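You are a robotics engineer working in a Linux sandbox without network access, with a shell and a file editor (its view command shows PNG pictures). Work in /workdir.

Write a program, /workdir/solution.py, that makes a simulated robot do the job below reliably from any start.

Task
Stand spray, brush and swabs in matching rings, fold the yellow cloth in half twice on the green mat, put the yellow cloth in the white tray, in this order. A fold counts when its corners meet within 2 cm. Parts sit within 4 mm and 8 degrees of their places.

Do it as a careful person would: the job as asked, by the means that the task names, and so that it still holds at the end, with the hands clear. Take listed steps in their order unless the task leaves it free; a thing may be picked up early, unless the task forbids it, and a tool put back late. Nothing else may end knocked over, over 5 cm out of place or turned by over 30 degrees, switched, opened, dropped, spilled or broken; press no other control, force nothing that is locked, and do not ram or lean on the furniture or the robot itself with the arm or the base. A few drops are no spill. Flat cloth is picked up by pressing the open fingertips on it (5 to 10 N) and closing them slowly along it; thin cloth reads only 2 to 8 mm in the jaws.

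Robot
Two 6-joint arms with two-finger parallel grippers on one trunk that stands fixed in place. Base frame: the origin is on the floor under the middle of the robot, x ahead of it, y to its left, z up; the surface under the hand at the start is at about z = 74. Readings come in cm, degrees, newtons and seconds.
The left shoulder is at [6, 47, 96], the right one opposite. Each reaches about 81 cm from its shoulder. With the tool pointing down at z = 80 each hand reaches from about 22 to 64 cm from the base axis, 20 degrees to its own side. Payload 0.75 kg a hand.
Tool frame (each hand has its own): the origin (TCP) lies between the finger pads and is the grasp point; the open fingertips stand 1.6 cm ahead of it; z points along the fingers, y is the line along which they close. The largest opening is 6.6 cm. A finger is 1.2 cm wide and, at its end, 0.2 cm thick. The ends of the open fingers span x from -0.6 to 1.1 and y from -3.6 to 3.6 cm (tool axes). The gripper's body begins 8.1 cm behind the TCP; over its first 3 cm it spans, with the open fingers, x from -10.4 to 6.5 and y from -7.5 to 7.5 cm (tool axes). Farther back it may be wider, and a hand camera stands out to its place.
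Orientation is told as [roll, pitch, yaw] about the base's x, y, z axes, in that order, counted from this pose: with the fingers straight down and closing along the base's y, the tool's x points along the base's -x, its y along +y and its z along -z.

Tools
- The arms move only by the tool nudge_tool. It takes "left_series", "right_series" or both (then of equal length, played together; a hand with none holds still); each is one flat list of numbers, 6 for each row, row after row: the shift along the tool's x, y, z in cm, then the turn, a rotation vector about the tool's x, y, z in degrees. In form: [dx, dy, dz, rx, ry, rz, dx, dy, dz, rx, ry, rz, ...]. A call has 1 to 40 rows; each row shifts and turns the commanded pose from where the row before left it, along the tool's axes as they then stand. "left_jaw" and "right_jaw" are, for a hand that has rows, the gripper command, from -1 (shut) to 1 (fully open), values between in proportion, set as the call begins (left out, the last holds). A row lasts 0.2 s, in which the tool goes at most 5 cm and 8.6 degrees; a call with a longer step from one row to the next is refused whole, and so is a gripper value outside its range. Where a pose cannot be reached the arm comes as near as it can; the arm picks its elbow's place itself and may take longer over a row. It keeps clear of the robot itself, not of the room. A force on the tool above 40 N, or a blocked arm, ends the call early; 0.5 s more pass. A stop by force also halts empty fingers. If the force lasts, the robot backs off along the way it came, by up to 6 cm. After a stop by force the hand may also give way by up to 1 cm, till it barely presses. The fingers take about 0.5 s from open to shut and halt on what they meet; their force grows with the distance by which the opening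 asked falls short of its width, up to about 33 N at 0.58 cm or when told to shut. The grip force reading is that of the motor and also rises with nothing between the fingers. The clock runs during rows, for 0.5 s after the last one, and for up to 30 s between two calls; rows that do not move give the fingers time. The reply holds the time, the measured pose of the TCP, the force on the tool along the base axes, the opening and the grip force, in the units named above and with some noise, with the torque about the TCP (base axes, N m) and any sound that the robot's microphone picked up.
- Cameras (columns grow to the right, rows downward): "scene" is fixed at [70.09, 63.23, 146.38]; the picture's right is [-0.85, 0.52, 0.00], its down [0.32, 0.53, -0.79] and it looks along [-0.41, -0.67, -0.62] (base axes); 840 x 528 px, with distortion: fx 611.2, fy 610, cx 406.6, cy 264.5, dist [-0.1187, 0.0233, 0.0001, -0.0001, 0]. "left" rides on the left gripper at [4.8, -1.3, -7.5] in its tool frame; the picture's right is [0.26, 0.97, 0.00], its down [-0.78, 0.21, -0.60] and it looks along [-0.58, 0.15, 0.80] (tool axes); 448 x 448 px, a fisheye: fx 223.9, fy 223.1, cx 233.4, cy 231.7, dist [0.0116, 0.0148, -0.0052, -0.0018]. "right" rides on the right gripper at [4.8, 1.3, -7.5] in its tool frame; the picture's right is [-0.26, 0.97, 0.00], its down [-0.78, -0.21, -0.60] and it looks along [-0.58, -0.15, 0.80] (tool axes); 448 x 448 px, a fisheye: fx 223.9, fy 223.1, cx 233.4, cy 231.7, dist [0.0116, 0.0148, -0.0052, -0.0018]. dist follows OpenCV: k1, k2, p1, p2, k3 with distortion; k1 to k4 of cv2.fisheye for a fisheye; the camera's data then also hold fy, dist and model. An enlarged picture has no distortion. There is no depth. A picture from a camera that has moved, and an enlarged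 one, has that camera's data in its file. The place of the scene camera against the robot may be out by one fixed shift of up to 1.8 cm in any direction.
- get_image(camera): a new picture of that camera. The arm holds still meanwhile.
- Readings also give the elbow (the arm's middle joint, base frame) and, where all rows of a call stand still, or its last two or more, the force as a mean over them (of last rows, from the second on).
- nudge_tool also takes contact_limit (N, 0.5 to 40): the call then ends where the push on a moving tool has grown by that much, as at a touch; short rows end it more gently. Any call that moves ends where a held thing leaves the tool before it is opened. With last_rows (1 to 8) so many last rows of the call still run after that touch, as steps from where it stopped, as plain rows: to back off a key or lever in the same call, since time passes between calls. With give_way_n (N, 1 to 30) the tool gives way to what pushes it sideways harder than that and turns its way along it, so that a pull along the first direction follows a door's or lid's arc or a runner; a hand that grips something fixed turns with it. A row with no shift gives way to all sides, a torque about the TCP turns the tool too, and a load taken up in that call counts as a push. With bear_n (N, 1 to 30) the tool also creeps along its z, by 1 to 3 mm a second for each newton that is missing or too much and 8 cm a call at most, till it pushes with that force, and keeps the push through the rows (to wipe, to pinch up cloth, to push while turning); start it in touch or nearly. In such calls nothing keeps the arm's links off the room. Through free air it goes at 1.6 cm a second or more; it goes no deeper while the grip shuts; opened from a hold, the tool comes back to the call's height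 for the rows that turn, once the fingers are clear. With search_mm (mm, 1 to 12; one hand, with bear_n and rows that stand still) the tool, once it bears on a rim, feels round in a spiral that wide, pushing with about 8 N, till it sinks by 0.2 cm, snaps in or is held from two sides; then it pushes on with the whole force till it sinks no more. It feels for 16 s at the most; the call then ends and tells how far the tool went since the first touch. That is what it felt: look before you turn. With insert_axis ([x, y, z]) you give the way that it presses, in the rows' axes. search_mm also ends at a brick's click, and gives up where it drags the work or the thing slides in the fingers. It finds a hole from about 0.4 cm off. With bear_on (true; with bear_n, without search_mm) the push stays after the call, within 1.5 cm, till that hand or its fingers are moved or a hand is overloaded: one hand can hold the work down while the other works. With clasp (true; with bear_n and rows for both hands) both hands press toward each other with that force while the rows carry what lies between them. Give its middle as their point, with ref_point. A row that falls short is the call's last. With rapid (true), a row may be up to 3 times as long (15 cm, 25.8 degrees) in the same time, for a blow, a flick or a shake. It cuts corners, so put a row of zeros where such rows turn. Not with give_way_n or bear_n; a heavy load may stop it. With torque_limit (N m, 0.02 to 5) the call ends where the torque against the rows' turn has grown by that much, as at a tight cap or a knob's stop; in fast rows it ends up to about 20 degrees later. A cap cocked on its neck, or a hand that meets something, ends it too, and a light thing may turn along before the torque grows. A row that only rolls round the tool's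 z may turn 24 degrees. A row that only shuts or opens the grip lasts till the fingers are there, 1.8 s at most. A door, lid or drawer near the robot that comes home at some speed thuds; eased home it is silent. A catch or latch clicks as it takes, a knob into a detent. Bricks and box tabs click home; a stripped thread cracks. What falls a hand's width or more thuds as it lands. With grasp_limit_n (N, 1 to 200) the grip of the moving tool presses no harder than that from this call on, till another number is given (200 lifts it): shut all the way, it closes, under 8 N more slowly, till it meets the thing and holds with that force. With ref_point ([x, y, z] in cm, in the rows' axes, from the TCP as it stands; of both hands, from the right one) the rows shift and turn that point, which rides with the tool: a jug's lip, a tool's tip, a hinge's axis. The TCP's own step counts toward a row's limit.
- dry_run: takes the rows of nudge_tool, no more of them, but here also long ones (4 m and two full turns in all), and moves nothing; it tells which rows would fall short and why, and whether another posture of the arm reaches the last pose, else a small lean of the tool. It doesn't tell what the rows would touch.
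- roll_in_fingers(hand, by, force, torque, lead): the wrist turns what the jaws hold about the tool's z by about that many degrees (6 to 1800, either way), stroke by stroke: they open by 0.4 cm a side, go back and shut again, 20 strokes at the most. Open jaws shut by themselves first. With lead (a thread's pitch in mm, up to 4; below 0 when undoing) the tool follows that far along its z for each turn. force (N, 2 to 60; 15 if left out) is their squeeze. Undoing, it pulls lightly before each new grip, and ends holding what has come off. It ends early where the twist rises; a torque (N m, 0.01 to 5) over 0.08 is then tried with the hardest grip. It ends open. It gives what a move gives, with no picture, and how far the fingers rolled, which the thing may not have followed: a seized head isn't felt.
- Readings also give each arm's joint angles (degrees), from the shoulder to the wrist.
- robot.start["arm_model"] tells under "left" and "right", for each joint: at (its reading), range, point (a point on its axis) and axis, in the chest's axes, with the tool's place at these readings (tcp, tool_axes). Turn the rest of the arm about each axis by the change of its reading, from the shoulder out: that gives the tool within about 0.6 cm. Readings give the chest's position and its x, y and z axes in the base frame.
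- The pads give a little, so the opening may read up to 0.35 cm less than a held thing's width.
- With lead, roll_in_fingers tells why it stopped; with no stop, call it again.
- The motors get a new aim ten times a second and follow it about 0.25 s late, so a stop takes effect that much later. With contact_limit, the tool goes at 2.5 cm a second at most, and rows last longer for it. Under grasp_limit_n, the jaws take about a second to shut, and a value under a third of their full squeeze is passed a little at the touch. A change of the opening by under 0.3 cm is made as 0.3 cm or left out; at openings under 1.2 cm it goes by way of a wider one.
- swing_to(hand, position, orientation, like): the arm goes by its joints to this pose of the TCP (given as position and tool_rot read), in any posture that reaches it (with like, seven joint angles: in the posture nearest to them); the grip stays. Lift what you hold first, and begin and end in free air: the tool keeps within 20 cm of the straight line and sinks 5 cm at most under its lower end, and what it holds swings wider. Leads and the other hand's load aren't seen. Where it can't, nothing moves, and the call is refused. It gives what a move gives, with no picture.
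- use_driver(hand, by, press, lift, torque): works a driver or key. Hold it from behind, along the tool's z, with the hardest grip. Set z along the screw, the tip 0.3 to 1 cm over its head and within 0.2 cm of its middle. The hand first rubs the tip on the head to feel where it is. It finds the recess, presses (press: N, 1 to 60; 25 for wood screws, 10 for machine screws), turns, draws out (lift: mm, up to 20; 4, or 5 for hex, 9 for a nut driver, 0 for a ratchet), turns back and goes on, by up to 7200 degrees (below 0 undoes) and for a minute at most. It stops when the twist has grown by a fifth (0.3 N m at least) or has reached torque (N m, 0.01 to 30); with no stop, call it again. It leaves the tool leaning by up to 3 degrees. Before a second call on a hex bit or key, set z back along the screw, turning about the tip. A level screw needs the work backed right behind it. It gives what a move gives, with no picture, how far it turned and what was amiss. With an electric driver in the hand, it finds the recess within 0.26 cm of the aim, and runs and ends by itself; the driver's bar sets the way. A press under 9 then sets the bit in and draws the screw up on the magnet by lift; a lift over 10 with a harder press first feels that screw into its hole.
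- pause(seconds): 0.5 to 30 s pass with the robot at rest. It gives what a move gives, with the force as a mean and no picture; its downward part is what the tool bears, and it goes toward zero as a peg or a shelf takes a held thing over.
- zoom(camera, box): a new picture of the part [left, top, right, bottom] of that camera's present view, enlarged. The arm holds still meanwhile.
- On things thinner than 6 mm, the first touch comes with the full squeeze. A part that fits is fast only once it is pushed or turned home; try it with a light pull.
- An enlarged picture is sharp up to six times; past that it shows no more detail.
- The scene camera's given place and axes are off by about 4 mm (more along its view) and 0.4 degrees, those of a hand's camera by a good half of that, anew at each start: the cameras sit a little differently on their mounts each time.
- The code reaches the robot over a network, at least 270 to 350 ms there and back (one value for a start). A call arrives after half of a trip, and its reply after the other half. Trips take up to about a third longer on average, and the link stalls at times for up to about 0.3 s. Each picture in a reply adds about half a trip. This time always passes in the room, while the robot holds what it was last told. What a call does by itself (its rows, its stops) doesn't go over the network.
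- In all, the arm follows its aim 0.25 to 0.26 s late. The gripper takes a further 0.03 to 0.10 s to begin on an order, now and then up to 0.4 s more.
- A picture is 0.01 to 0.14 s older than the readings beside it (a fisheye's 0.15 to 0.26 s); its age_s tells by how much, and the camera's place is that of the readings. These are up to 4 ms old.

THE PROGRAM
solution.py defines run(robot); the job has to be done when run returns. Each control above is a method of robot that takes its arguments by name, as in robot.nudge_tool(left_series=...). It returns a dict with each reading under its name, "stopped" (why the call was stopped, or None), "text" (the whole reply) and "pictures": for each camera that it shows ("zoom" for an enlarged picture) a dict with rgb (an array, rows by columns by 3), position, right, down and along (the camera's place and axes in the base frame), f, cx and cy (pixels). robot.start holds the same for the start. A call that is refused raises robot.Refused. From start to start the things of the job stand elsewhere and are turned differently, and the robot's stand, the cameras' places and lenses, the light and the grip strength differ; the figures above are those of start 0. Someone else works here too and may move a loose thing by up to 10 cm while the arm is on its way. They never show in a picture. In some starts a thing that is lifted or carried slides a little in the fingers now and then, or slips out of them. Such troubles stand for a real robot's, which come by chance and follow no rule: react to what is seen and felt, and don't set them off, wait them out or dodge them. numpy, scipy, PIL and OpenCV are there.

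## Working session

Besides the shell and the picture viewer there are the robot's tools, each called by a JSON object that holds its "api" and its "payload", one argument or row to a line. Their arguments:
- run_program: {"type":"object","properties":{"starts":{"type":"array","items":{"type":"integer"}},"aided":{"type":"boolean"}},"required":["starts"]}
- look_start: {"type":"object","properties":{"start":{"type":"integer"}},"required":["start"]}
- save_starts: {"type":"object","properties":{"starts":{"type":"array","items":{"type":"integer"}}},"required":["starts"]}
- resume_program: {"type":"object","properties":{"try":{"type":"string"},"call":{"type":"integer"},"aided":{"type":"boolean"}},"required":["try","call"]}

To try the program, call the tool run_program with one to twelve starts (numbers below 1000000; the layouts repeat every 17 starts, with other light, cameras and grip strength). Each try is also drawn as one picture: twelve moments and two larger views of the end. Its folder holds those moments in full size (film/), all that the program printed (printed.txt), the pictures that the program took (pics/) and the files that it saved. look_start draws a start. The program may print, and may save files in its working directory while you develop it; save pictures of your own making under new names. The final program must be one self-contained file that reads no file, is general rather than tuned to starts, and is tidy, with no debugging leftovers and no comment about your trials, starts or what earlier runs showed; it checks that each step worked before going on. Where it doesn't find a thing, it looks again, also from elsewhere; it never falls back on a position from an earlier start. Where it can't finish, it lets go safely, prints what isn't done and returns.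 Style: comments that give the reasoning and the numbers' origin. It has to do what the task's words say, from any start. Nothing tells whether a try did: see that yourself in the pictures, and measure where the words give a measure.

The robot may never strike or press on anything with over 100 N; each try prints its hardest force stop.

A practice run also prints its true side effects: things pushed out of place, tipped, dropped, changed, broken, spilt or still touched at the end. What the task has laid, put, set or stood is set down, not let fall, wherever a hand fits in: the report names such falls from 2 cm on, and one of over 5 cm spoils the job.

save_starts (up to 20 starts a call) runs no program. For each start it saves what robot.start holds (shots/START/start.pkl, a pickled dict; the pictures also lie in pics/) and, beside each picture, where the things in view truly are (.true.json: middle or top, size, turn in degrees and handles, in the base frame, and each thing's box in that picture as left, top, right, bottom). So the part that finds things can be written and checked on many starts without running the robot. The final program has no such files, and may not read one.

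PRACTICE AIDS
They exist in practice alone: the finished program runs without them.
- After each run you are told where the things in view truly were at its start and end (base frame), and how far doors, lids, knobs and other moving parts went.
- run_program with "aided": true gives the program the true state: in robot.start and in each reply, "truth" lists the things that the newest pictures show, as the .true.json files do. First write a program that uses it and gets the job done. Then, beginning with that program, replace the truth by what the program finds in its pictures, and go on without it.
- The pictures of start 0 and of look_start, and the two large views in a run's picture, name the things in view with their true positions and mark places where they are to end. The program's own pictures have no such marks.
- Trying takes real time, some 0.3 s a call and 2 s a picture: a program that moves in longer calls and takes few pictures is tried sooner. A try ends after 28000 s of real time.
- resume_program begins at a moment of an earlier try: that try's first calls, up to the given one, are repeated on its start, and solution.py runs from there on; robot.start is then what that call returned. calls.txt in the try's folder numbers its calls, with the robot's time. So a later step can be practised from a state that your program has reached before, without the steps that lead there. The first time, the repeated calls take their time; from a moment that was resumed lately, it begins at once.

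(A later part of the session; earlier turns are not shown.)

View /tmp/m.png

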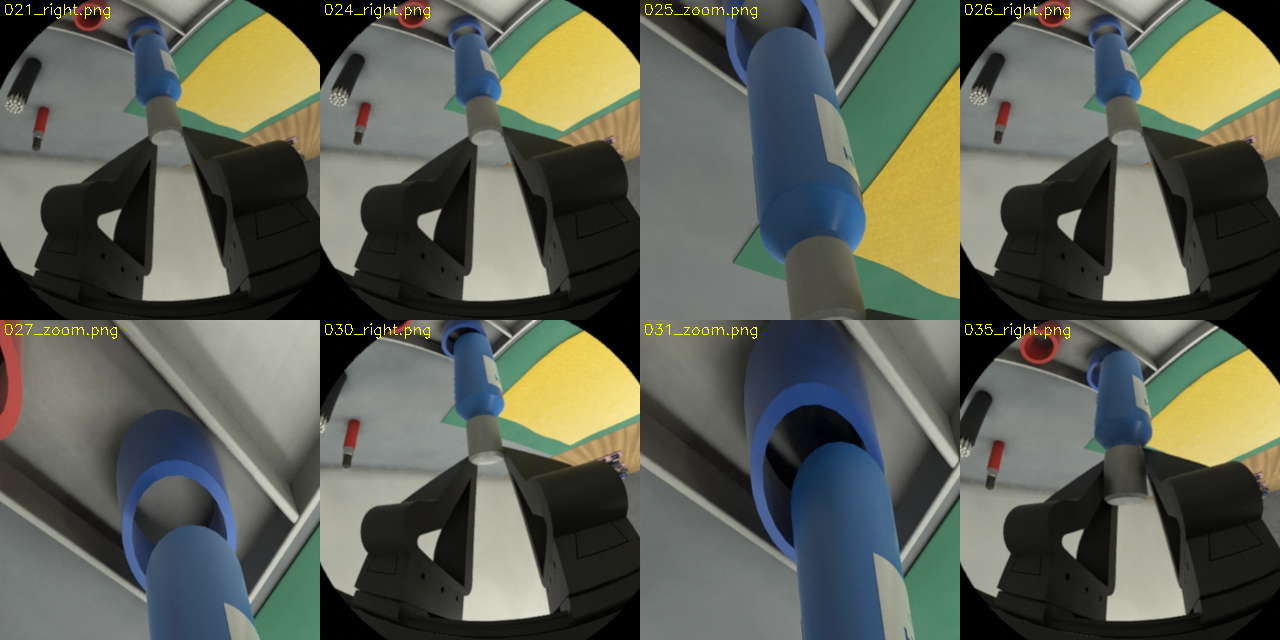

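```bash
cd /workdir/src; wc -l *.py; cat b.sh mk.sh; cat a_base.py dbg.py
```

```text
   170 a_base.py
   257 b_rig.py
   110 c_mat.py
   294 d_solids.py
    61 dbg.py
   158 e_bench.py
   290 f_items.py
   313 g_cloth.py
   392 h_fold.py
   191 x_all.py
    24 x_drop.py
    29 x_even.py
    23 x_look.py
    29 x_nip.py
    35 x_shear.py
   156 x_swing.py
    29 x_tmp.py
    16 x_undo.py
    13 z_cloth.py
    12 z_items.py
    31 z_main.py
  2633 total
#!/bin/bash
cd /workdir/src; ./mk.sh b_rig.py c_mat.py d_solids.py e_bench.py f_items.py g_cloth.py h_fold.py z_main.py; python3 -c "import ast;ast.parse(open('/workdir/solution.py').read());print('ok')"; python3 -m pyflakes ../solution.py 2>&1 | head
#!/bin/bash
cd /workdir/src; cat a_base.py dbg.py "$@" > ../solution.py; python3 -m py_compile ../solution.py && date
import copy
import re
from itertools import product

import cv2
import numpy as np
from scipy.spatial import cKDTree
from scipy.spatial.transform import Rotation

# Lengths are in cm and angles in degrees throughout. A pose is a pair (point, 3 x 3 axes).
UP = np.array([0.0, 0.0, 1.0])
FINGERS_DOWN = np.diag([-1.0, 1.0, -1.0])   # the tool's axes at roll = pitch = yaw = 0
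TABLE = 74.0                                # the world's heights are counted from the table top
MAT_TOP, MAT_SIZE = TABLE + 0.2, 41.6       # measured on the mat


class Trouble(Exception):
    """A step could not be finished; the message says which."""


# ---------------------------------------------------------------- geometry

def unit(v):
    return v / (np.linalg.norm(v, axis=-1, keepdims=True) + 1e-12)


def length(v):
    return np.linalg.norm(v, axis=-1)


def turn(vector):
    return Rotation.from_rotvec(vector, degrees=True).as_matrix()


def turn_vector(matrix):
    return Rotation.from_matrix(matrix).as_rotvec(degrees=True)


def turn_between(a, b):
    """The shortest turn that takes direction a to direction b."""
    return turn(unit(np.cross(a, b)) * np.degrees(np.arccos(np.clip(unit(a) @ unit(b), -1, 1))))


def across(axis, toward):
    """The direction square to an axis that lies nearest to another direction."""
    return unit(toward - (toward @ axis) * axis)


def heading(angle):
    return np.array([np.cos(np.radians(angle)), np.sin(np.radians(angle)), 0.0])


def bearing(v):
    return np.degrees(np.arctan2(v[1], v[0]))


def wrap(angle):
    return (angle + 180) % 360 - 180


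def at_height(point, z):
    return np.array([point[0], point[1], z], float)


def tool_axes(yaw, lean=0.0, toward=None):
    """Fingers down, turned by yaw, their tips then leant toward a bearing (the yaw if none is given)."""
    toward = yaw if toward is None else toward
    return turn(heading(toward - 90) * lean) @ turn(UP * yaw) @ FINGERS_DOWN


def blend(a, b, share):
    """The pose that lies a share of the way from pose a to pose b."""
    return a[0] + share * (b[0] - a[0]), turn(share * turn_vector(b[1] @ a[1].T)) @ a[1]


# ---------------------------------------------------------------- cameras

class View:
    """A picture with its camera model. `blocked` marks pixels that show the camera's own hand."""

    def __init__(self, picture):
        self.rgb = picture["rgb"]
        self.eye = np.array(picture["position"], float)
        axes = np.array([picture["right"], picture["down"], picture["along"]], float).T
        self.axes = Rotation.from_matrix(axes).as_matrix()
        self.f = np.array([picture["f"], picture.get("fy", picture["f"])], float)
        self.centre = np.array([picture["cx"], picture["cy"]], float)
        self.fisheye = picture.get("model") == "fisheye"
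        self.dist = np.array(picture.get("dist", [0.0] * 5), float)
        self.size = np.array(self.rgb.shape[1::-1])
        self.blocked = np.zeros(self.rgb.shape[:2], np.uint8)
        self.smooth = cv2.GaussianBlur(self.rgb.astype(np.float32), (0, 0), 0.7)

    def moved(self, shift, rotation, about):
        view = copy.copy(self)
        view.eye = about + rotation @ (self.eye - about) + shift
        view.axes = rotation @ self.axes
        return view

    def _stretch(self, r):
        """The lens model's radial factor (OpenCV's; the tangential terms are under 0.1 px)."""
        k, r2 = self.dist, r * r
        if self.fisheye:
            return 1 + r2 * (k[0] + r2 * (k[1] + r2 * (k[2] + r2 * k[3])))
        return 1 + r2 * (k[0] + r2 * k[1])

    def project(self, points):
        local = (np.asarray(points) - self.eye) @ self.axes
        side = length(local[..., :2]) + 1e-9
        angle = np.arctan2(side, local[..., 2])
        # Angles far outside the field of view are capped, where the lens polynomial would fold back.
        r = np.minimum(angle, 1.6) if self.fisheye else np.tan(np.minimum(angle, 1.0))
        return local[..., :2] * (r * self._stretch(r) / side)[..., None] * self.f + self.centre

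    def rays(self, pixels):
        xy = (np.asarray(pixels, float) - self.centre) / self.f
        r = seen = length(xy) + 1e-9
        for _ in range(8):
            r = seen / self._stretch(r)
        angle = r if self.fisheye else np.arctan(r)
        local = np.concatenate([xy * (np.sin(angle) / seen)[..., None], np.cos(angle)[..., None]], -1)
        return local @ self.axes.T

    def on_level(self, pixels, z):
        rays = self.rays(pixels)
        return self.eye + rays * ((z - self.eye[2]) / np.minimum(rays[..., 2], -1e-3))[..., None]

    def sample(self, image, pixels):
        """Bilinear samples of an image, of this picture's size, at pixels of any shape."""
        flat = np.asarray(pixels, np.float32).reshape(-1, 2)
        # remap wants a map of under 32767 pixels a side, so the list is folded into rows.
        rows = np.resize(flat, (len(flat) // 256 + 1, 256, 2)) if len(flat) else np.zeros((1, 256, 2), np.float32)
        values = cv2.remap(np.asarray(image, np.float32), rows[..., 0], rows[..., 1], cv2.INTER_LINEAR)
        return values.reshape(rows.shape[0] * 256, -1)[:len(flat)].reshape(pixels.shape[:-1] + image.shape[2:])

    def shows(self, points):
        pixels = self.project(points)
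        inside = ((pixels > 3) & (pixels < self.size - 4)).all(-1)
        column, row = np.moveaxis(np.clip(pixels, 0, self.size - 1).astype(int), -1, 0)
        return inside & (self.blocked[row, column] == 0)

    def block(self, points, margin=0):
        """Mark the convex hull of some points as hidden, on a copy of the mask."""
        hull = cv2.convexHull(np.clip(self.project(points), -3000, 3000).astype(np.int32))
        self.blocked = cv2.fillConvexPoly(self.blocked.copy(), hull, 1)
        if margin:
            cv2.polylines(self.blocked, [hull], True, 1, 2 * int(margin))

    def colours(self, points):
        """The colours seen at some points, with the grain smoothed."""
        return self.sample(self.smooth, self.project(points))


def hsv(rgb):
    values = np.asarray(rgb, np.float32).reshape(-1, 1, 3) / 255
    return np.moveaxis((cv2.cvtColor(values, cv2.COLOR_RGB2HSV) if len(values) else values).reshape(rgb.shape), -1, 0)


def is_green(rgb):
    """The mat has hue 137 to 162 and saturation 0.3 to 0.45; the table's saturation is under 0.18."""
    hue, saturation, value = hsv(rgb)
    return (hue > 115) & (hue < 180) & (saturation > 0.22) & (value > 0.22)


def is_yellow(rgb):
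    """The cloth has hue 42 to 61 and saturation 0.45 to 0.76; wood lies under hue 38."""
    hue, saturation, value = hsv(rgb)
    return (hue > 38) & (hue < 75) & (saturation > 0.3) & (value > 0.4)


import os as _os, re as _re, pickle as _pickle
from PIL import Image as _Image
np.set_printoptions(precision=2, suppress=True, linewidth=200)
_m = _re.findall(r'start(\d+)', _os.getcwd())
START = int(_m[0]) if _m else -1
VAR = START // 17
class _Log:
    def __init__(s): s.f = open('out.txt', 'w') if _m else None; s.calls = []; s.n = 0; s.pics = []; s.truth = {}; s.clock = 0; s.ims = []
    def wrap(s, robot):
        log = s
        class W:
            def __getattr__(w, k):
                a = getattr(robot, k)
                if k in ('start', 'Refused'): return a
                def f(**kw):
                    r = a(**kw); log.n += 1; log.clock = r.get('clock', log.clock); log.see(r); return r
                return f
        s.see(robot.start); return W()
    def see(s, r):
        for t in r.get('truth') or []: s.truth[t['name'] + ('_top' if 'top' in t else '')] = t
    def call(s, rig, aims, reply, options):
        s.calls.append(dict(n=s.n, opt=dict(options), stopped=reply['stopped'], clock=reply['clock'], **{h.name: dict(aim=h.aim, read=h.read, joints=reply[h.name + '_joint angles'], slack=h.slack, moved=h in aims, gap=h.opening, F=reply[h.name + '_wrist_force']) for h in rig.hands}))
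        extra = [l for l in reply['text'].split('\n') if l and not _re.match('(clock|left_|right_|chest|left joints|right joints|truth)', l)]
        extra = [l for l in extra if "stops so far" not in l]
        if extra or reply["stopped"]: P('   text:', reply['stopped'], extra)
    def picture(s, rig, hand, view):
        s.pics.append(dict(n=s.n, cam=hand.name if hand else 'scene', off=(hand.shift, hand.rotation, hand.read[0]) if hand else rig.scene_error, pose=hand.pose if hand else None, gap=hand.opening if hand else None))
    drawing = False
    def edges(s, view, points, seen, good, first):
        if first: s.e = []
        s.e.append((view, points, seen, good))
    def draw(s, H):
        s.cov = np.linalg.inv(H)
        if not s.drawing: return
        last = s.e[-len(s.e) // 7:]
        for view in {id(e[0]): e[0] for e in last}.values():
            U = np.concatenate([view.project(e[1]) for e in last if e[0] is view]); S = np.concatenate([e[2] for e in last if e[0] is view]); G = np.concatenate([e[3] for e in last if e[0] is view])
            if not S.any(): continue
            a = np.maximum(U[S].min(0) - 15, 0).astype(int); b = np.minimum(U[S].max(0) + 15, view.size).astype(int); z = 300 / max(b - a)
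            m = cv2.resize(view.rgb[a[1]:b[1], a[0]:b[0]], None, fx=z, fy=z, interpolation=cv2.INTER_CUBIC)
            for u, sn, g in zip(U, S, G): cv2.circle(m, tuple(((u - a + .5) * z).astype(int).tolist()), 1, (0, 255, 0) if g else (255, 0, 255) if sn else (255, 255, 0), -1)
            s.k = getattr(s, 'k', 0) + 1; cv2.putText(m, str(s.n), (2, 12), 0, .45, (255, 255, 0)); s.image(m, '%03d' % s.k)
    def keep(s, tag, *views, **extra):
        if _m: _pickle.dump(dict(views=[{k: v for k, v in w.__dict__.items() if k != 'smooth'} for w in views], truth=s.truth.get('yellow cloth'), **extra), open(f'keep_{s.n:03d}_{tag}.pkl', 'wb'))
    def save(s):
        _pickle.dump(dict(calls=s.calls, pics=s.pics), open('log.pkl', 'wb'))
    def image(s, m, tag=''):
        if _m: _Image.fromarray(m).save(f'dbg_{s.n:03d}_{tag}.png')
        else: s.ims.append(m)
LOG = _Log()
def P(*a): print(f'#{LOG.n} t={LOG.clock:.0f}', *a, file=LOG.f, flush=True)
def SHOW(tag, *hands):
    for h in hands:
        p, R = h.pose; P(tag, h.name[0], p, Rotation.from_matrix(R @ FINGERS_DOWN).as_euler('xyz', degrees=True).round(1), 'gap', h.opening, 'lag', h.aim[0] - h.read[0], 'F', LOG.calls[-1][h.name]['F'])
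def TRUE(name):
    t = LOG.truth.get(name); return None if t is None else (t.get('own_corners') or (t.get('centre'), t.get('tilt')))

def SHOWMISS(poses):
    P('  miss', *[x for h, p in poses.items() for x in (h.name[0], p[0] - h.pose[0], turn_vector(p[1] @ h.pose[1].T).round(1))])
NAMES = dict(spray='screen spray', brush='dust brush', swabs='swab tube')
```

```bash
cd /workdir/src; cat b_rig.py c_mat.py
```

```text
# ---------------------------------------------------------------- the robot

FULL_OPENING = 6.6
TIP = 1.6            # the fingertips stand this far ahead of the TCP
# Friction lets each joint rest anywhere within so many degrees of its aim (measured with small steps).
DEAD_BAND = np.array([0.14, 1.05, 0.42, 0.12, 0.23, 0.12])
# How far the joints' zero marks (degrees) and the arm's base (cm) may be off, and how well one look places the hand.
OFFSET_SPREAD = np.array([1, 1, 1, 3, 3, 3, 0.5, 0.5, 0.5])
LOOK_SPREAD = np.repeat([0.25, 0.7], 3)
SAG = 0.033          # degrees that the shoulder hangs lower for each further cm of reach (measured)


def finger_corners(opening, side):
    """Corners of one finger in the tool frame: a wedge that widens from its tip to 5.2 by 2.7 cm."""
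    levels = ((TIP, 0.6, 0.0, 0.3), (-3.5, 2.7, 0.0, 2.7), (-8.1, 2.3, 0.0, 2.7))
    return np.array([[x, side * (opening / 2 + y), z]
                     for z, half, *faces in levels for x in (-half, half) for y in faces])


class Hand:
    """One hand: its readings, its arm's geometry, and how far it truly lies from where it is read.

    Most of that error comes from the joints' zero marks, which are off by a few degrees. These offsets are
    learnt from what the hand's camera sees. The rest is kept as it is from one look to the next.
    """

    def __init__(self, name, start):
        self.name = name
        self.side = 1 if name == "left" else -1
        model = start["arm_model"][name]
        chain = np.array([model["point"][k] for k in (1, 3, 5)] + [model["tcp"]], float)
        self.shoulder = start["chest position"] + chain[0] @ start["chest axes"]
        self.upper_arm, self.forearm, self.wrist_to_tcp = length(np.diff(chain, axis=0))
        self.offsets, self.rest = np.zeros(9), np.zeros(6)   # of six joints and the arm's base; a shift and a turn
        self.knowledge, self.evidence = np.diag(OFFSET_SPREAD ** -2), np.zeros(9)   # their normal equations
        self.slack = np.zeros(6)   # where each joint's aim lies in its dead band
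        self.first_posture = list(start[name + "_joint angles"])
        self.note(start)
        self.anchor()

    def note(self, reply):
        angles = Rotation.from_euler("xyz", reply[self.name + "_tool_rot"], degrees=True)
        self.read = np.array(reply[self.name + "_position"], float), angles.as_matrix() @ FINGERS_DOWN
        self.opening = reply[self.name + "_finger_gap"]
        self.correct()

    def influence(self, read):
        return np.c_[self.jacobian(read), np.eye(6, 3)]

    def error(self, read):
        """The shift, and the turn about the TCP, from a read pose to the true one."""
        error = self.influence(read) @ self.offsets + self.rest
        return error[:3], turn(error[3:])

    def correct(self, shift=np.zeros(3), rotation=np.eye(3), learn=False):
        """Move the true pose. With `learn`, all of it has been measured, and it tells about the joints."""
        influence, known = self.influence(self.read), self.error(self.read)
        self.shift, self.rotation = known[0] + shift, rotation @ known[1]
        self.pose = self.read[0] + self.shift, self.rotation @ self.read[1]
        error = np.r_[self.shift, turn_vector(self.rotation)]
        if learn:
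            weighted = influence.T / LOOK_SPREAD ** 2
            self.knowledge, self.evidence = self.knowledge + weighted @ influence, self.evidence + weighted @ error
            self.offsets = np.linalg.solve(self.knowledge, self.evidence)
        self.rest = error - influence @ self.offsets

    def as_read(self, pose):
        shift, rotation = self.shift, self.rotation
        for _ in range(2):
            shift, rotation = self.error((pose[0] - shift, rotation.T @ pose[1]))
        return pose[0] - shift, rotation.T @ pose[1]

    def elbow_and_wrist(self, read):
        wrist = read[0] - self.wrist_to_tcp * read[1][:, 2]
        span = wrist - self.shoulder
        along = (length(span) + (self.upper_arm ** 2 - self.forearm ** 2) / length(span)) / 2
        rise = np.sqrt(max(self.upper_arm ** 2 - along ** 2, 4.0))
        return self.shoulder + along * unit(span) + rise * across(unit(span), UP), wrist

    def spans(self, elbow, wrist, spare):
        """Whether the arm has so many cm of its length left. The shoulder's range ends 8.8 degrees above level."""
        return (length(wrist - self.shoulder) < self.upper_arm + self.forearm - spare
                and unit(elbow - self.shoulder)[2] > np.sin(np.radians(10)))

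    def within_reach(self, pose, pivot=np.zeros(3)):
        """A pose, leant about a point of the tool away from the shoulder as far as reach asks for."""
        point, hinge = pose[0] + pose[1] @ pivot, heading(bearing(pose[0] - self.shoulder) - 90)
        for lean in range(60):
            axes = turn(hinge * lean) @ pose[1]
            leant = point - axes @ pivot, axes
            if self.spans(*self.elbow_and_wrist(self.as_read(leant)), 2.0):
                break
        return leant

    def reaches(self, pose):
        """Whether the arm takes a pose with something to spare at each of its limits."""
        read = self.as_read(pose)
        elbow, wrist = self.elbow_and_wrist(read)
        _, closing, fingers = read[1].T
        # The last joint's turn, counted on from that of an upright tool so that it doesn't wrap round.
        upright, hinge = wrap(bearing(wrist - self.shoulder) - bearing(closing) + 90), np.cross(wrist - elbow, fingers)
        roll = upright + wrap(np.degrees(np.arctan2(np.cross(hinge, closing) @ fingers, hinge @ closing)) - upright)
        # That joint ends at 175 degrees. A wrist that is straight, or bent the other way, spins the forearm.
        return (self.spans(elbow, wrist, 1.2) and abs(roll) < 169
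                and unit(wrist - elbow) @ fingers < np.cos(np.radians(20))
                and unit(hinge) @ unit(np.cross(UP, wrist - self.shoulder)) > np.cos(np.radians(120)))

    def jacobian(self, read):
        """How the tool shifts and turns for one degree of each of the six joints."""
        elbow, wrist = self.elbow_and_wrist(read)
        hinge, forearm, tool = unit(np.cross(UP, wrist - self.shoulder)), unit(wrist - elbow), read[1][:, 2]
        axes = np.array([UP, hinge, hinge, forearm, unit(np.cross(forearm, tool)), tool])
        pivots = np.array([self.shoulder, self.shoulder, elbow, wrist, wrist, wrist])
        return np.c_[np.radians(np.cross(axes, read[0] - pivots)), axes].T

    def joint_steps(self, start, end):
        """The joints' steps between two near poses (damped, for a stretched arm)."""
        jacobian = self.jacobian(end)
        step = np.r_[end[0] - start[0], turn_vector(end[1] @ start[1].T)]
        return np.linalg.solve(jacobian.T @ jacobian + 1e-4 * np.eye(6), jacobian.T @ step)

    def aim_for(self, read):
        """The command under which the arm, with its present slack, rests at a pose."""
        lag = self.slack.copy()
        lag[1] -= SAG * (length((read[0] - self.shoulder)[:2]) - 30)
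        step = self.jacobian(read) @ lag
        return read[0] + step[:3], turn(step[3:]) @ read[1]

    def lead(self, start, end):
        """The command for a short step: each joint that has to move is aimed across its dead band first."""
        # The factor lets a step of a tenth of the band ask for all of it, yet ignores the readings' noise.
        self.slack = np.clip(self.slack + 20 * self.joint_steps(start, end), -DEAD_BAND, DEAD_BAND)
        return self.aim_for(end)

    def anchor(self):
        """Count further steps from where the hand has got to."""
        self.goal, self.aim = self.read, self.aim_for(self.read)


def steps_between(starts, ends, step, angle):
    """Several hands' moves, cut into as many equal steps as the longest needs."""
    count = max(max(length(b[0] - a[0]) / step, length(turn_vector(b[1] @ a[1].T)) / angle, 1)
                for a, b in zip(starts, ends))
    count = int(np.ceil(count))
    return [[blend(a, b, (k + 1) / count) for a, b in zip(starts, ends)] for k in range(count)]


class Rig:
    """The robot's controls, in true poses."""

    def __init__(self, robot):
        self.robot = robot
        self.left, self.right = self.hands = Hand("left", robot.start), Hand("right", robot.start)
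        self.scene_error = np.zeros(3), np.eye(3)

    def play(self, hands, stages, jaws=None, hold=0, **options):
        """Lead the commanded poses through stages (one pose a hand). Returns why it was stopped, or None."""
        aims = [[hand.aim for hand in hands]]
        for stage in stages:
            aims += steps_between(aims[-1], stage, 4.9, 8.4)   # the limits of a row
        aims += aims[-1:] * hold
        rows = np.array([[np.r_[(b[0] - a[0]) @ a[1], turn_vector(a[1].T @ b[1])] for a, b in zip(*pair)]
                         for pair in zip(aims, aims[1:])]).round(4)
        for hand, opening in (jaws or {}).items():
            options[hand.name + "_jaw"] = float(np.clip(2 * opening / FULL_OPENING - 1, -1, 1))
        for first in range(0, len(rows), 40):
            series = {hand.name + "_series": rows[first:first + 40, k].ravel().tolist() for k, hand in enumerate(hands)}
            reply = self.robot.nudge_tool(**series, **options)
            for hand in self.hands:
                hand.note(reply)
            # A row that is out of reach is the call's last, and a stop makes the measured pose the commanded one.
            short = re.search(r"as far as the arm can: row (\d+)", reply["text"])
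            for hand, aim in zip(hands, aims[min(first + (int(short[1]) if short else 40), len(rows))]):
                hand.aim = aim
                if reply["stopped"]:
                    hand.goal, hand.aim, hand.slack = hand.read, hand.read, np.zeros(6)
            LOG.call(self, hands, reply, options)  # dbg
            if short or reply["stopped"]:
                break
        return reply["stopped"]

    def move(self, paths, step=3.0, pressing=False, **options):
        """Take hands through lists of true poses, `step` cm to a row of 0.2 s.

        With `pressing`, what a hand falls short is kept as a push, and the next move goes on from the goal.
        """
        hands = list(paths)
        last, stages = [hand.goal for hand in hands], []
        for poses in zip(*paths.values()):
            for reads in steps_between(last, [hand.as_read(pose) for hand, pose in zip(hands, poses)], step, 6.5):
                stages.append([hand.lead(a, b) for hand, a, b in zip(hands, last, reads)])
                last = reads
        for hand, goal in zip(hands, last):
            hand.goal = goal
        stopped = self.play(hands, stages, **options)
        if not (pressing or stopped):
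            for hand in hands:
                hand.anchor()
        return stopped

    def stay(self, hands, rows, **options):
        return self.play(hands, [[hand.aim for hand in hands]], hold=rows - 1, **options)

    def push(self, shifts, rows, **options):
        """Shift the commands of hands that touch something, so that they keep their push."""
        self.play(list(shifts), [[(hand.aim[0] + shift * (k + 1) / rows, hand.aim[1]) for hand, shift in shifts.items()]
                                 for k in range(rows)], **options)

    def ease(self, hands):
        """Take a push back without moving."""
        for hand in hands:
            hand.goal = hand.read
        self.move({hand: [hand.pose] for hand in hands}, hold=1)

    def unwind(self, hand, pose):
        """Go to a pose by the joints, into the posture of the start: for an arm that has run into its limits."""
        point, axes = hand.as_read(pose)
        angles = Rotation.from_matrix(axes @ FINGERS_DOWN).as_euler("xyz", degrees=True)
        hand.note(self.robot.swing_to(hand=hand.name, position=point.tolist(), orientation=angles.tolist(),
                                      like=hand.first_posture))
        hand.goal, hand.aim, hand.slack = hand.read, hand.read, np.zeros(6)

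    def look(self, hand=None, box=None):
        """A picture from a hand's camera or the scene camera, whole or enlarged, in its true place."""
        camera = hand.name if hand else "scene"
        if box is None:
            view = View(self.robot.get_image(camera=camera)["pictures"][camera])
        else:
            view = View(self.robot.zoom(camera=camera, box=box)["pictures"]["zoom"])
        LOG.picture(self, hand, view)  # dbg
        if hand is None:
            return view.moved(*self.scene_error, view.eye)
        view = view.moved(hand.shift, hand.rotation, hand.read[0])
        point, axes = hand.pose
        for side in (1, -1):
            corners = finger_corners(hand.opening, side)
            # Points along all chords, since a fisheye bends the finger's edges.
            chords = corners[:, None, None] + np.linspace(0, 1, 5)[:, None] * (corners - corners[:, None])[:, :, None]
            chords = chords.reshape(-1, 3)
            view.block(point + chords[chords[:, 2] > -6] @ axes.T, margin=0.02 * view.f[0])
        if view.fisheye:
            pixels = np.dstack(np.meshgrid(*map(np.arange, view.size)))
            # The lens shows 61 degrees to each side, and the gripper's body fills what looks backward.
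            rays = view.rays(pixels)
            view.blocked |= (rays @ view.axes[:, 2] < np.cos(np.radians(61))) | (rays @ axes[:, 2] < 0.1)
        return view

    def enlarge(self, hand, whole, points, margin):
        """An enlarged picture of some points, with a margin in cm; `whole` is the camera's present view."""
        pixels = whole.project(points)
        middle = (pixels.min(0) + pixels.max(0)) / 2
        half = np.ptp(pixels, axis=0) / 2 + margin * whole.f / length(np.mean(points, 0) - whole.eye)
        half = whole.size * np.clip((half / whole.size).max(), 1 / 12, 1 / 3)   # sharp up to six times
        middle = np.clip(middle, half, whole.size - half)
        return self.look(hand, [int(x) for x in np.r_[middle - half, middle + half]])


# ---------------------------------------------------------------- the mat as a landmark

def border(view, matches, weights):
    """The border of one colour's area to a fraction of a pixel: pixels, outward normals, colours within and beyond.

    The weights on red, green and blue make a measure that is high on that colour and low on its neighbours.
    """
    area = matches(cv2.GaussianBlur(view.rgb, (0, 0), 1.0)).astype(np.uint8)
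    area = cv2.morphologyEx(area, cv2.MORPH_OPEN, np.ones((3, 3), np.uint8))
    contours = [c[:, 0] for c in cv2.findContours(area, cv2.RETR_LIST, cv2.CHAIN_APPROX_NONE)[0] if len(c) > 30]
    pixels = np.concatenate(contours + [np.zeros((1, 2))])[::2]
    soft = cv2.GaussianBlur(area.astype(np.float32), (0, 0), 2)
    normals = -unit(view.sample(np.dstack([cv2.Sobel(soft, -1, 1, 0), cv2.Sobel(soft, -1, 0, 1)]), pixels))
    steps = np.linspace(-2.5, 3.5, 13)
    profile = view.sample(view.smooth, pixels[:, None] + steps[:, None] * normals[:, None])
    # The edge lies where the measure has fallen half way: the area under its normalised profile.
    chroma = profile @ weights
    high, low = chroma[:, :2].mean(1), chroma[:, -2:].mean(1)
    share = np.clip((chroma - low[:, None]) / np.maximum(high - low, 1)[:, None], 0, 1)
    offset = steps[0] + (share[:, 1:] + share[:, :-1]).sum(1) * (steps[1] - steps[0]) / 2
    keep = (high - low > 0.55 * high) & ((pixels > 5) & (pixels < view.size - 6)).all(1)
    return ((pixels + offset[:, None] * normals)[keep], normals[keep],
            profile[keep, :2].mean(1), profile[keep, -2:].mean(1))


def mat_border(view):
    """Where the green meets the grey table. A darker neighbour is a finger or an arm in front of the mat."""
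    pixels, normals, within, beyond = border(view, is_green, np.array([-1.0, 1.0, 0.0]))
    keep = (beyond.max(1) > 0.7 * within.max(1)) & (hsv(beyond)[1] < 0.25)
    return pixels[keep], normals[keep]


def on_level(view, pixels, normals, z):
    """Border pixels and their normals, laid on a level."""
    points = view.on_level(pixels, z)
    return points, unit(np.cross(UP, view.on_level(pixels + normals[:, ::-1] * [-1, 1], z) - points))


class Mat:
    def __init__(self, middle, yaw):
        self.middle, self.yaw = at_height(middle, MAT_TOP), yaw

    def outline(self):
        steps = np.arange(-MAT_SIZE / 2, MAT_SIZE / 2, 0.1)[:, None]
        normals = [heading(self.yaw + 90 * k) for k in range(4)]
        points = [self.middle + n * MAT_SIZE / 2 + steps * np.cross(UP, n) for n in normals]
        return np.concatenate(points), np.repeat(normals, len(steps), 0)

    def holds(self, points, margin=0.0):
        local = (points - self.middle) @ turn(UP * self.yaw)
        return np.abs(local[..., :2]).max(-1) < MAT_SIZE / 2 + margin


def find_mat(view):
    """The square of the mat's size on which most of the green border lies, or None."""
    points, normals = on_level(view, *mat_border(view), MAT_TOP)
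    near = length(points[:, :2]) < 110   # no farther than the arms could work
    points, normals = points[near], normals[near]
    best, most = None, 60
    for yaw in np.arange(-45, 45, 0.5):
        middle, support = np.zeros(3), []
        for axis in (heading(yaw), heading(yaw + 90)):
            facing = normals @ axis
            votes = (points @ axis - np.sign(facing) * MAT_SIZE / 2)[np.abs(facing) > 0.95]
            if len(votes) < 15:
                break
            # Opposite edges may disagree by 1 cm, as the camera's given height is off by up to 2 cm.
            apart = np.abs(votes[:, None] - votes)
            agree = votes[apart[np.argmax((apart < 1.5).sum(1))] < 1.5]
            middle += axis * agree.mean()
            support.append(np.exp(-(apart / 0.3) ** 2).sum() ** 0.5)
        if len(support) == 2 and sum(support) > most:
            best, most = Mat(middle, yaw), sum(support)
    return best


def register(view, mat, about, spread):
    """The shift and turn (about a point) that lay the mat's border in a view on its known outline.

    spread: how far the camera may be off, in cm and degrees. Also returns the number of points that fit.
    """
    pixels, normals = mat_border(view)
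    rays, outward = view.rays(pixels), view.rays(pixels + normals)
    rays, outward = rays[rays[:, 2] < -0.15], outward[rays[:, 2] < -0.15]
    if len(rays) < 30:
        return np.zeros(3), np.eye(3), 0
    points, lines = mat.outline()
    tree, prior, error = cKDTree(points), np.diag(np.repeat(spread, 3) ** -2.0), np.zeros(6)
    # Each round trusts only points within so many pixels of their line: wide first, then narrow.
    for scale in (25, 15, 10, 6, 4, 2.5, 1.5, 1, 1, 1):
        rotation = turn(error[3:])
        arm = rotation @ (view.eye - about)
        eye, ray, beside = about + arm + error[:3], rays @ rotation.T, outward @ rotation.T
        slant = np.maximum(-ray[:, 2], 0.03)
        apart, nearest = tree.query(eye + ray * ((eye[2] - MAT_TOP) / slant)[:, None])
        sight, normal = points[nearest] - eye, lines[nearest]
        # The miss is the ray's angle to the plane through the eye and the outline's tangent.
        plane = unit(np.cross(np.cross(UP, normal), sight))
        plane *= np.sign((plane * normal).sum(1))[:, None]
        distance = length(sight)[:, None]
        miss = (plane * ray).sum(1) * view.f[0]
        slopes = view.f[0] * np.c_[plane / distance, np.radians(np.cross(ray, plane) + np.cross(arm, plane) / distance)]
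        same_side = (unit(beside - ray) * plane).sum(1) > 0.7
        close = apart < 3 * scale * distance[:, 0] / view.f[0] / slant + 0.1
        weights = same_side * close / (1 + (miss / scale) ** 2) ** 2
        weighted = slopes.T * weights / (2 * scale) ** 2
        error -= np.linalg.solve(weighted @ slopes + prior, weighted @ miss + prior @ error)
    return error[:3], turn(error[3:]), int((weights > 0.25).sum())
```

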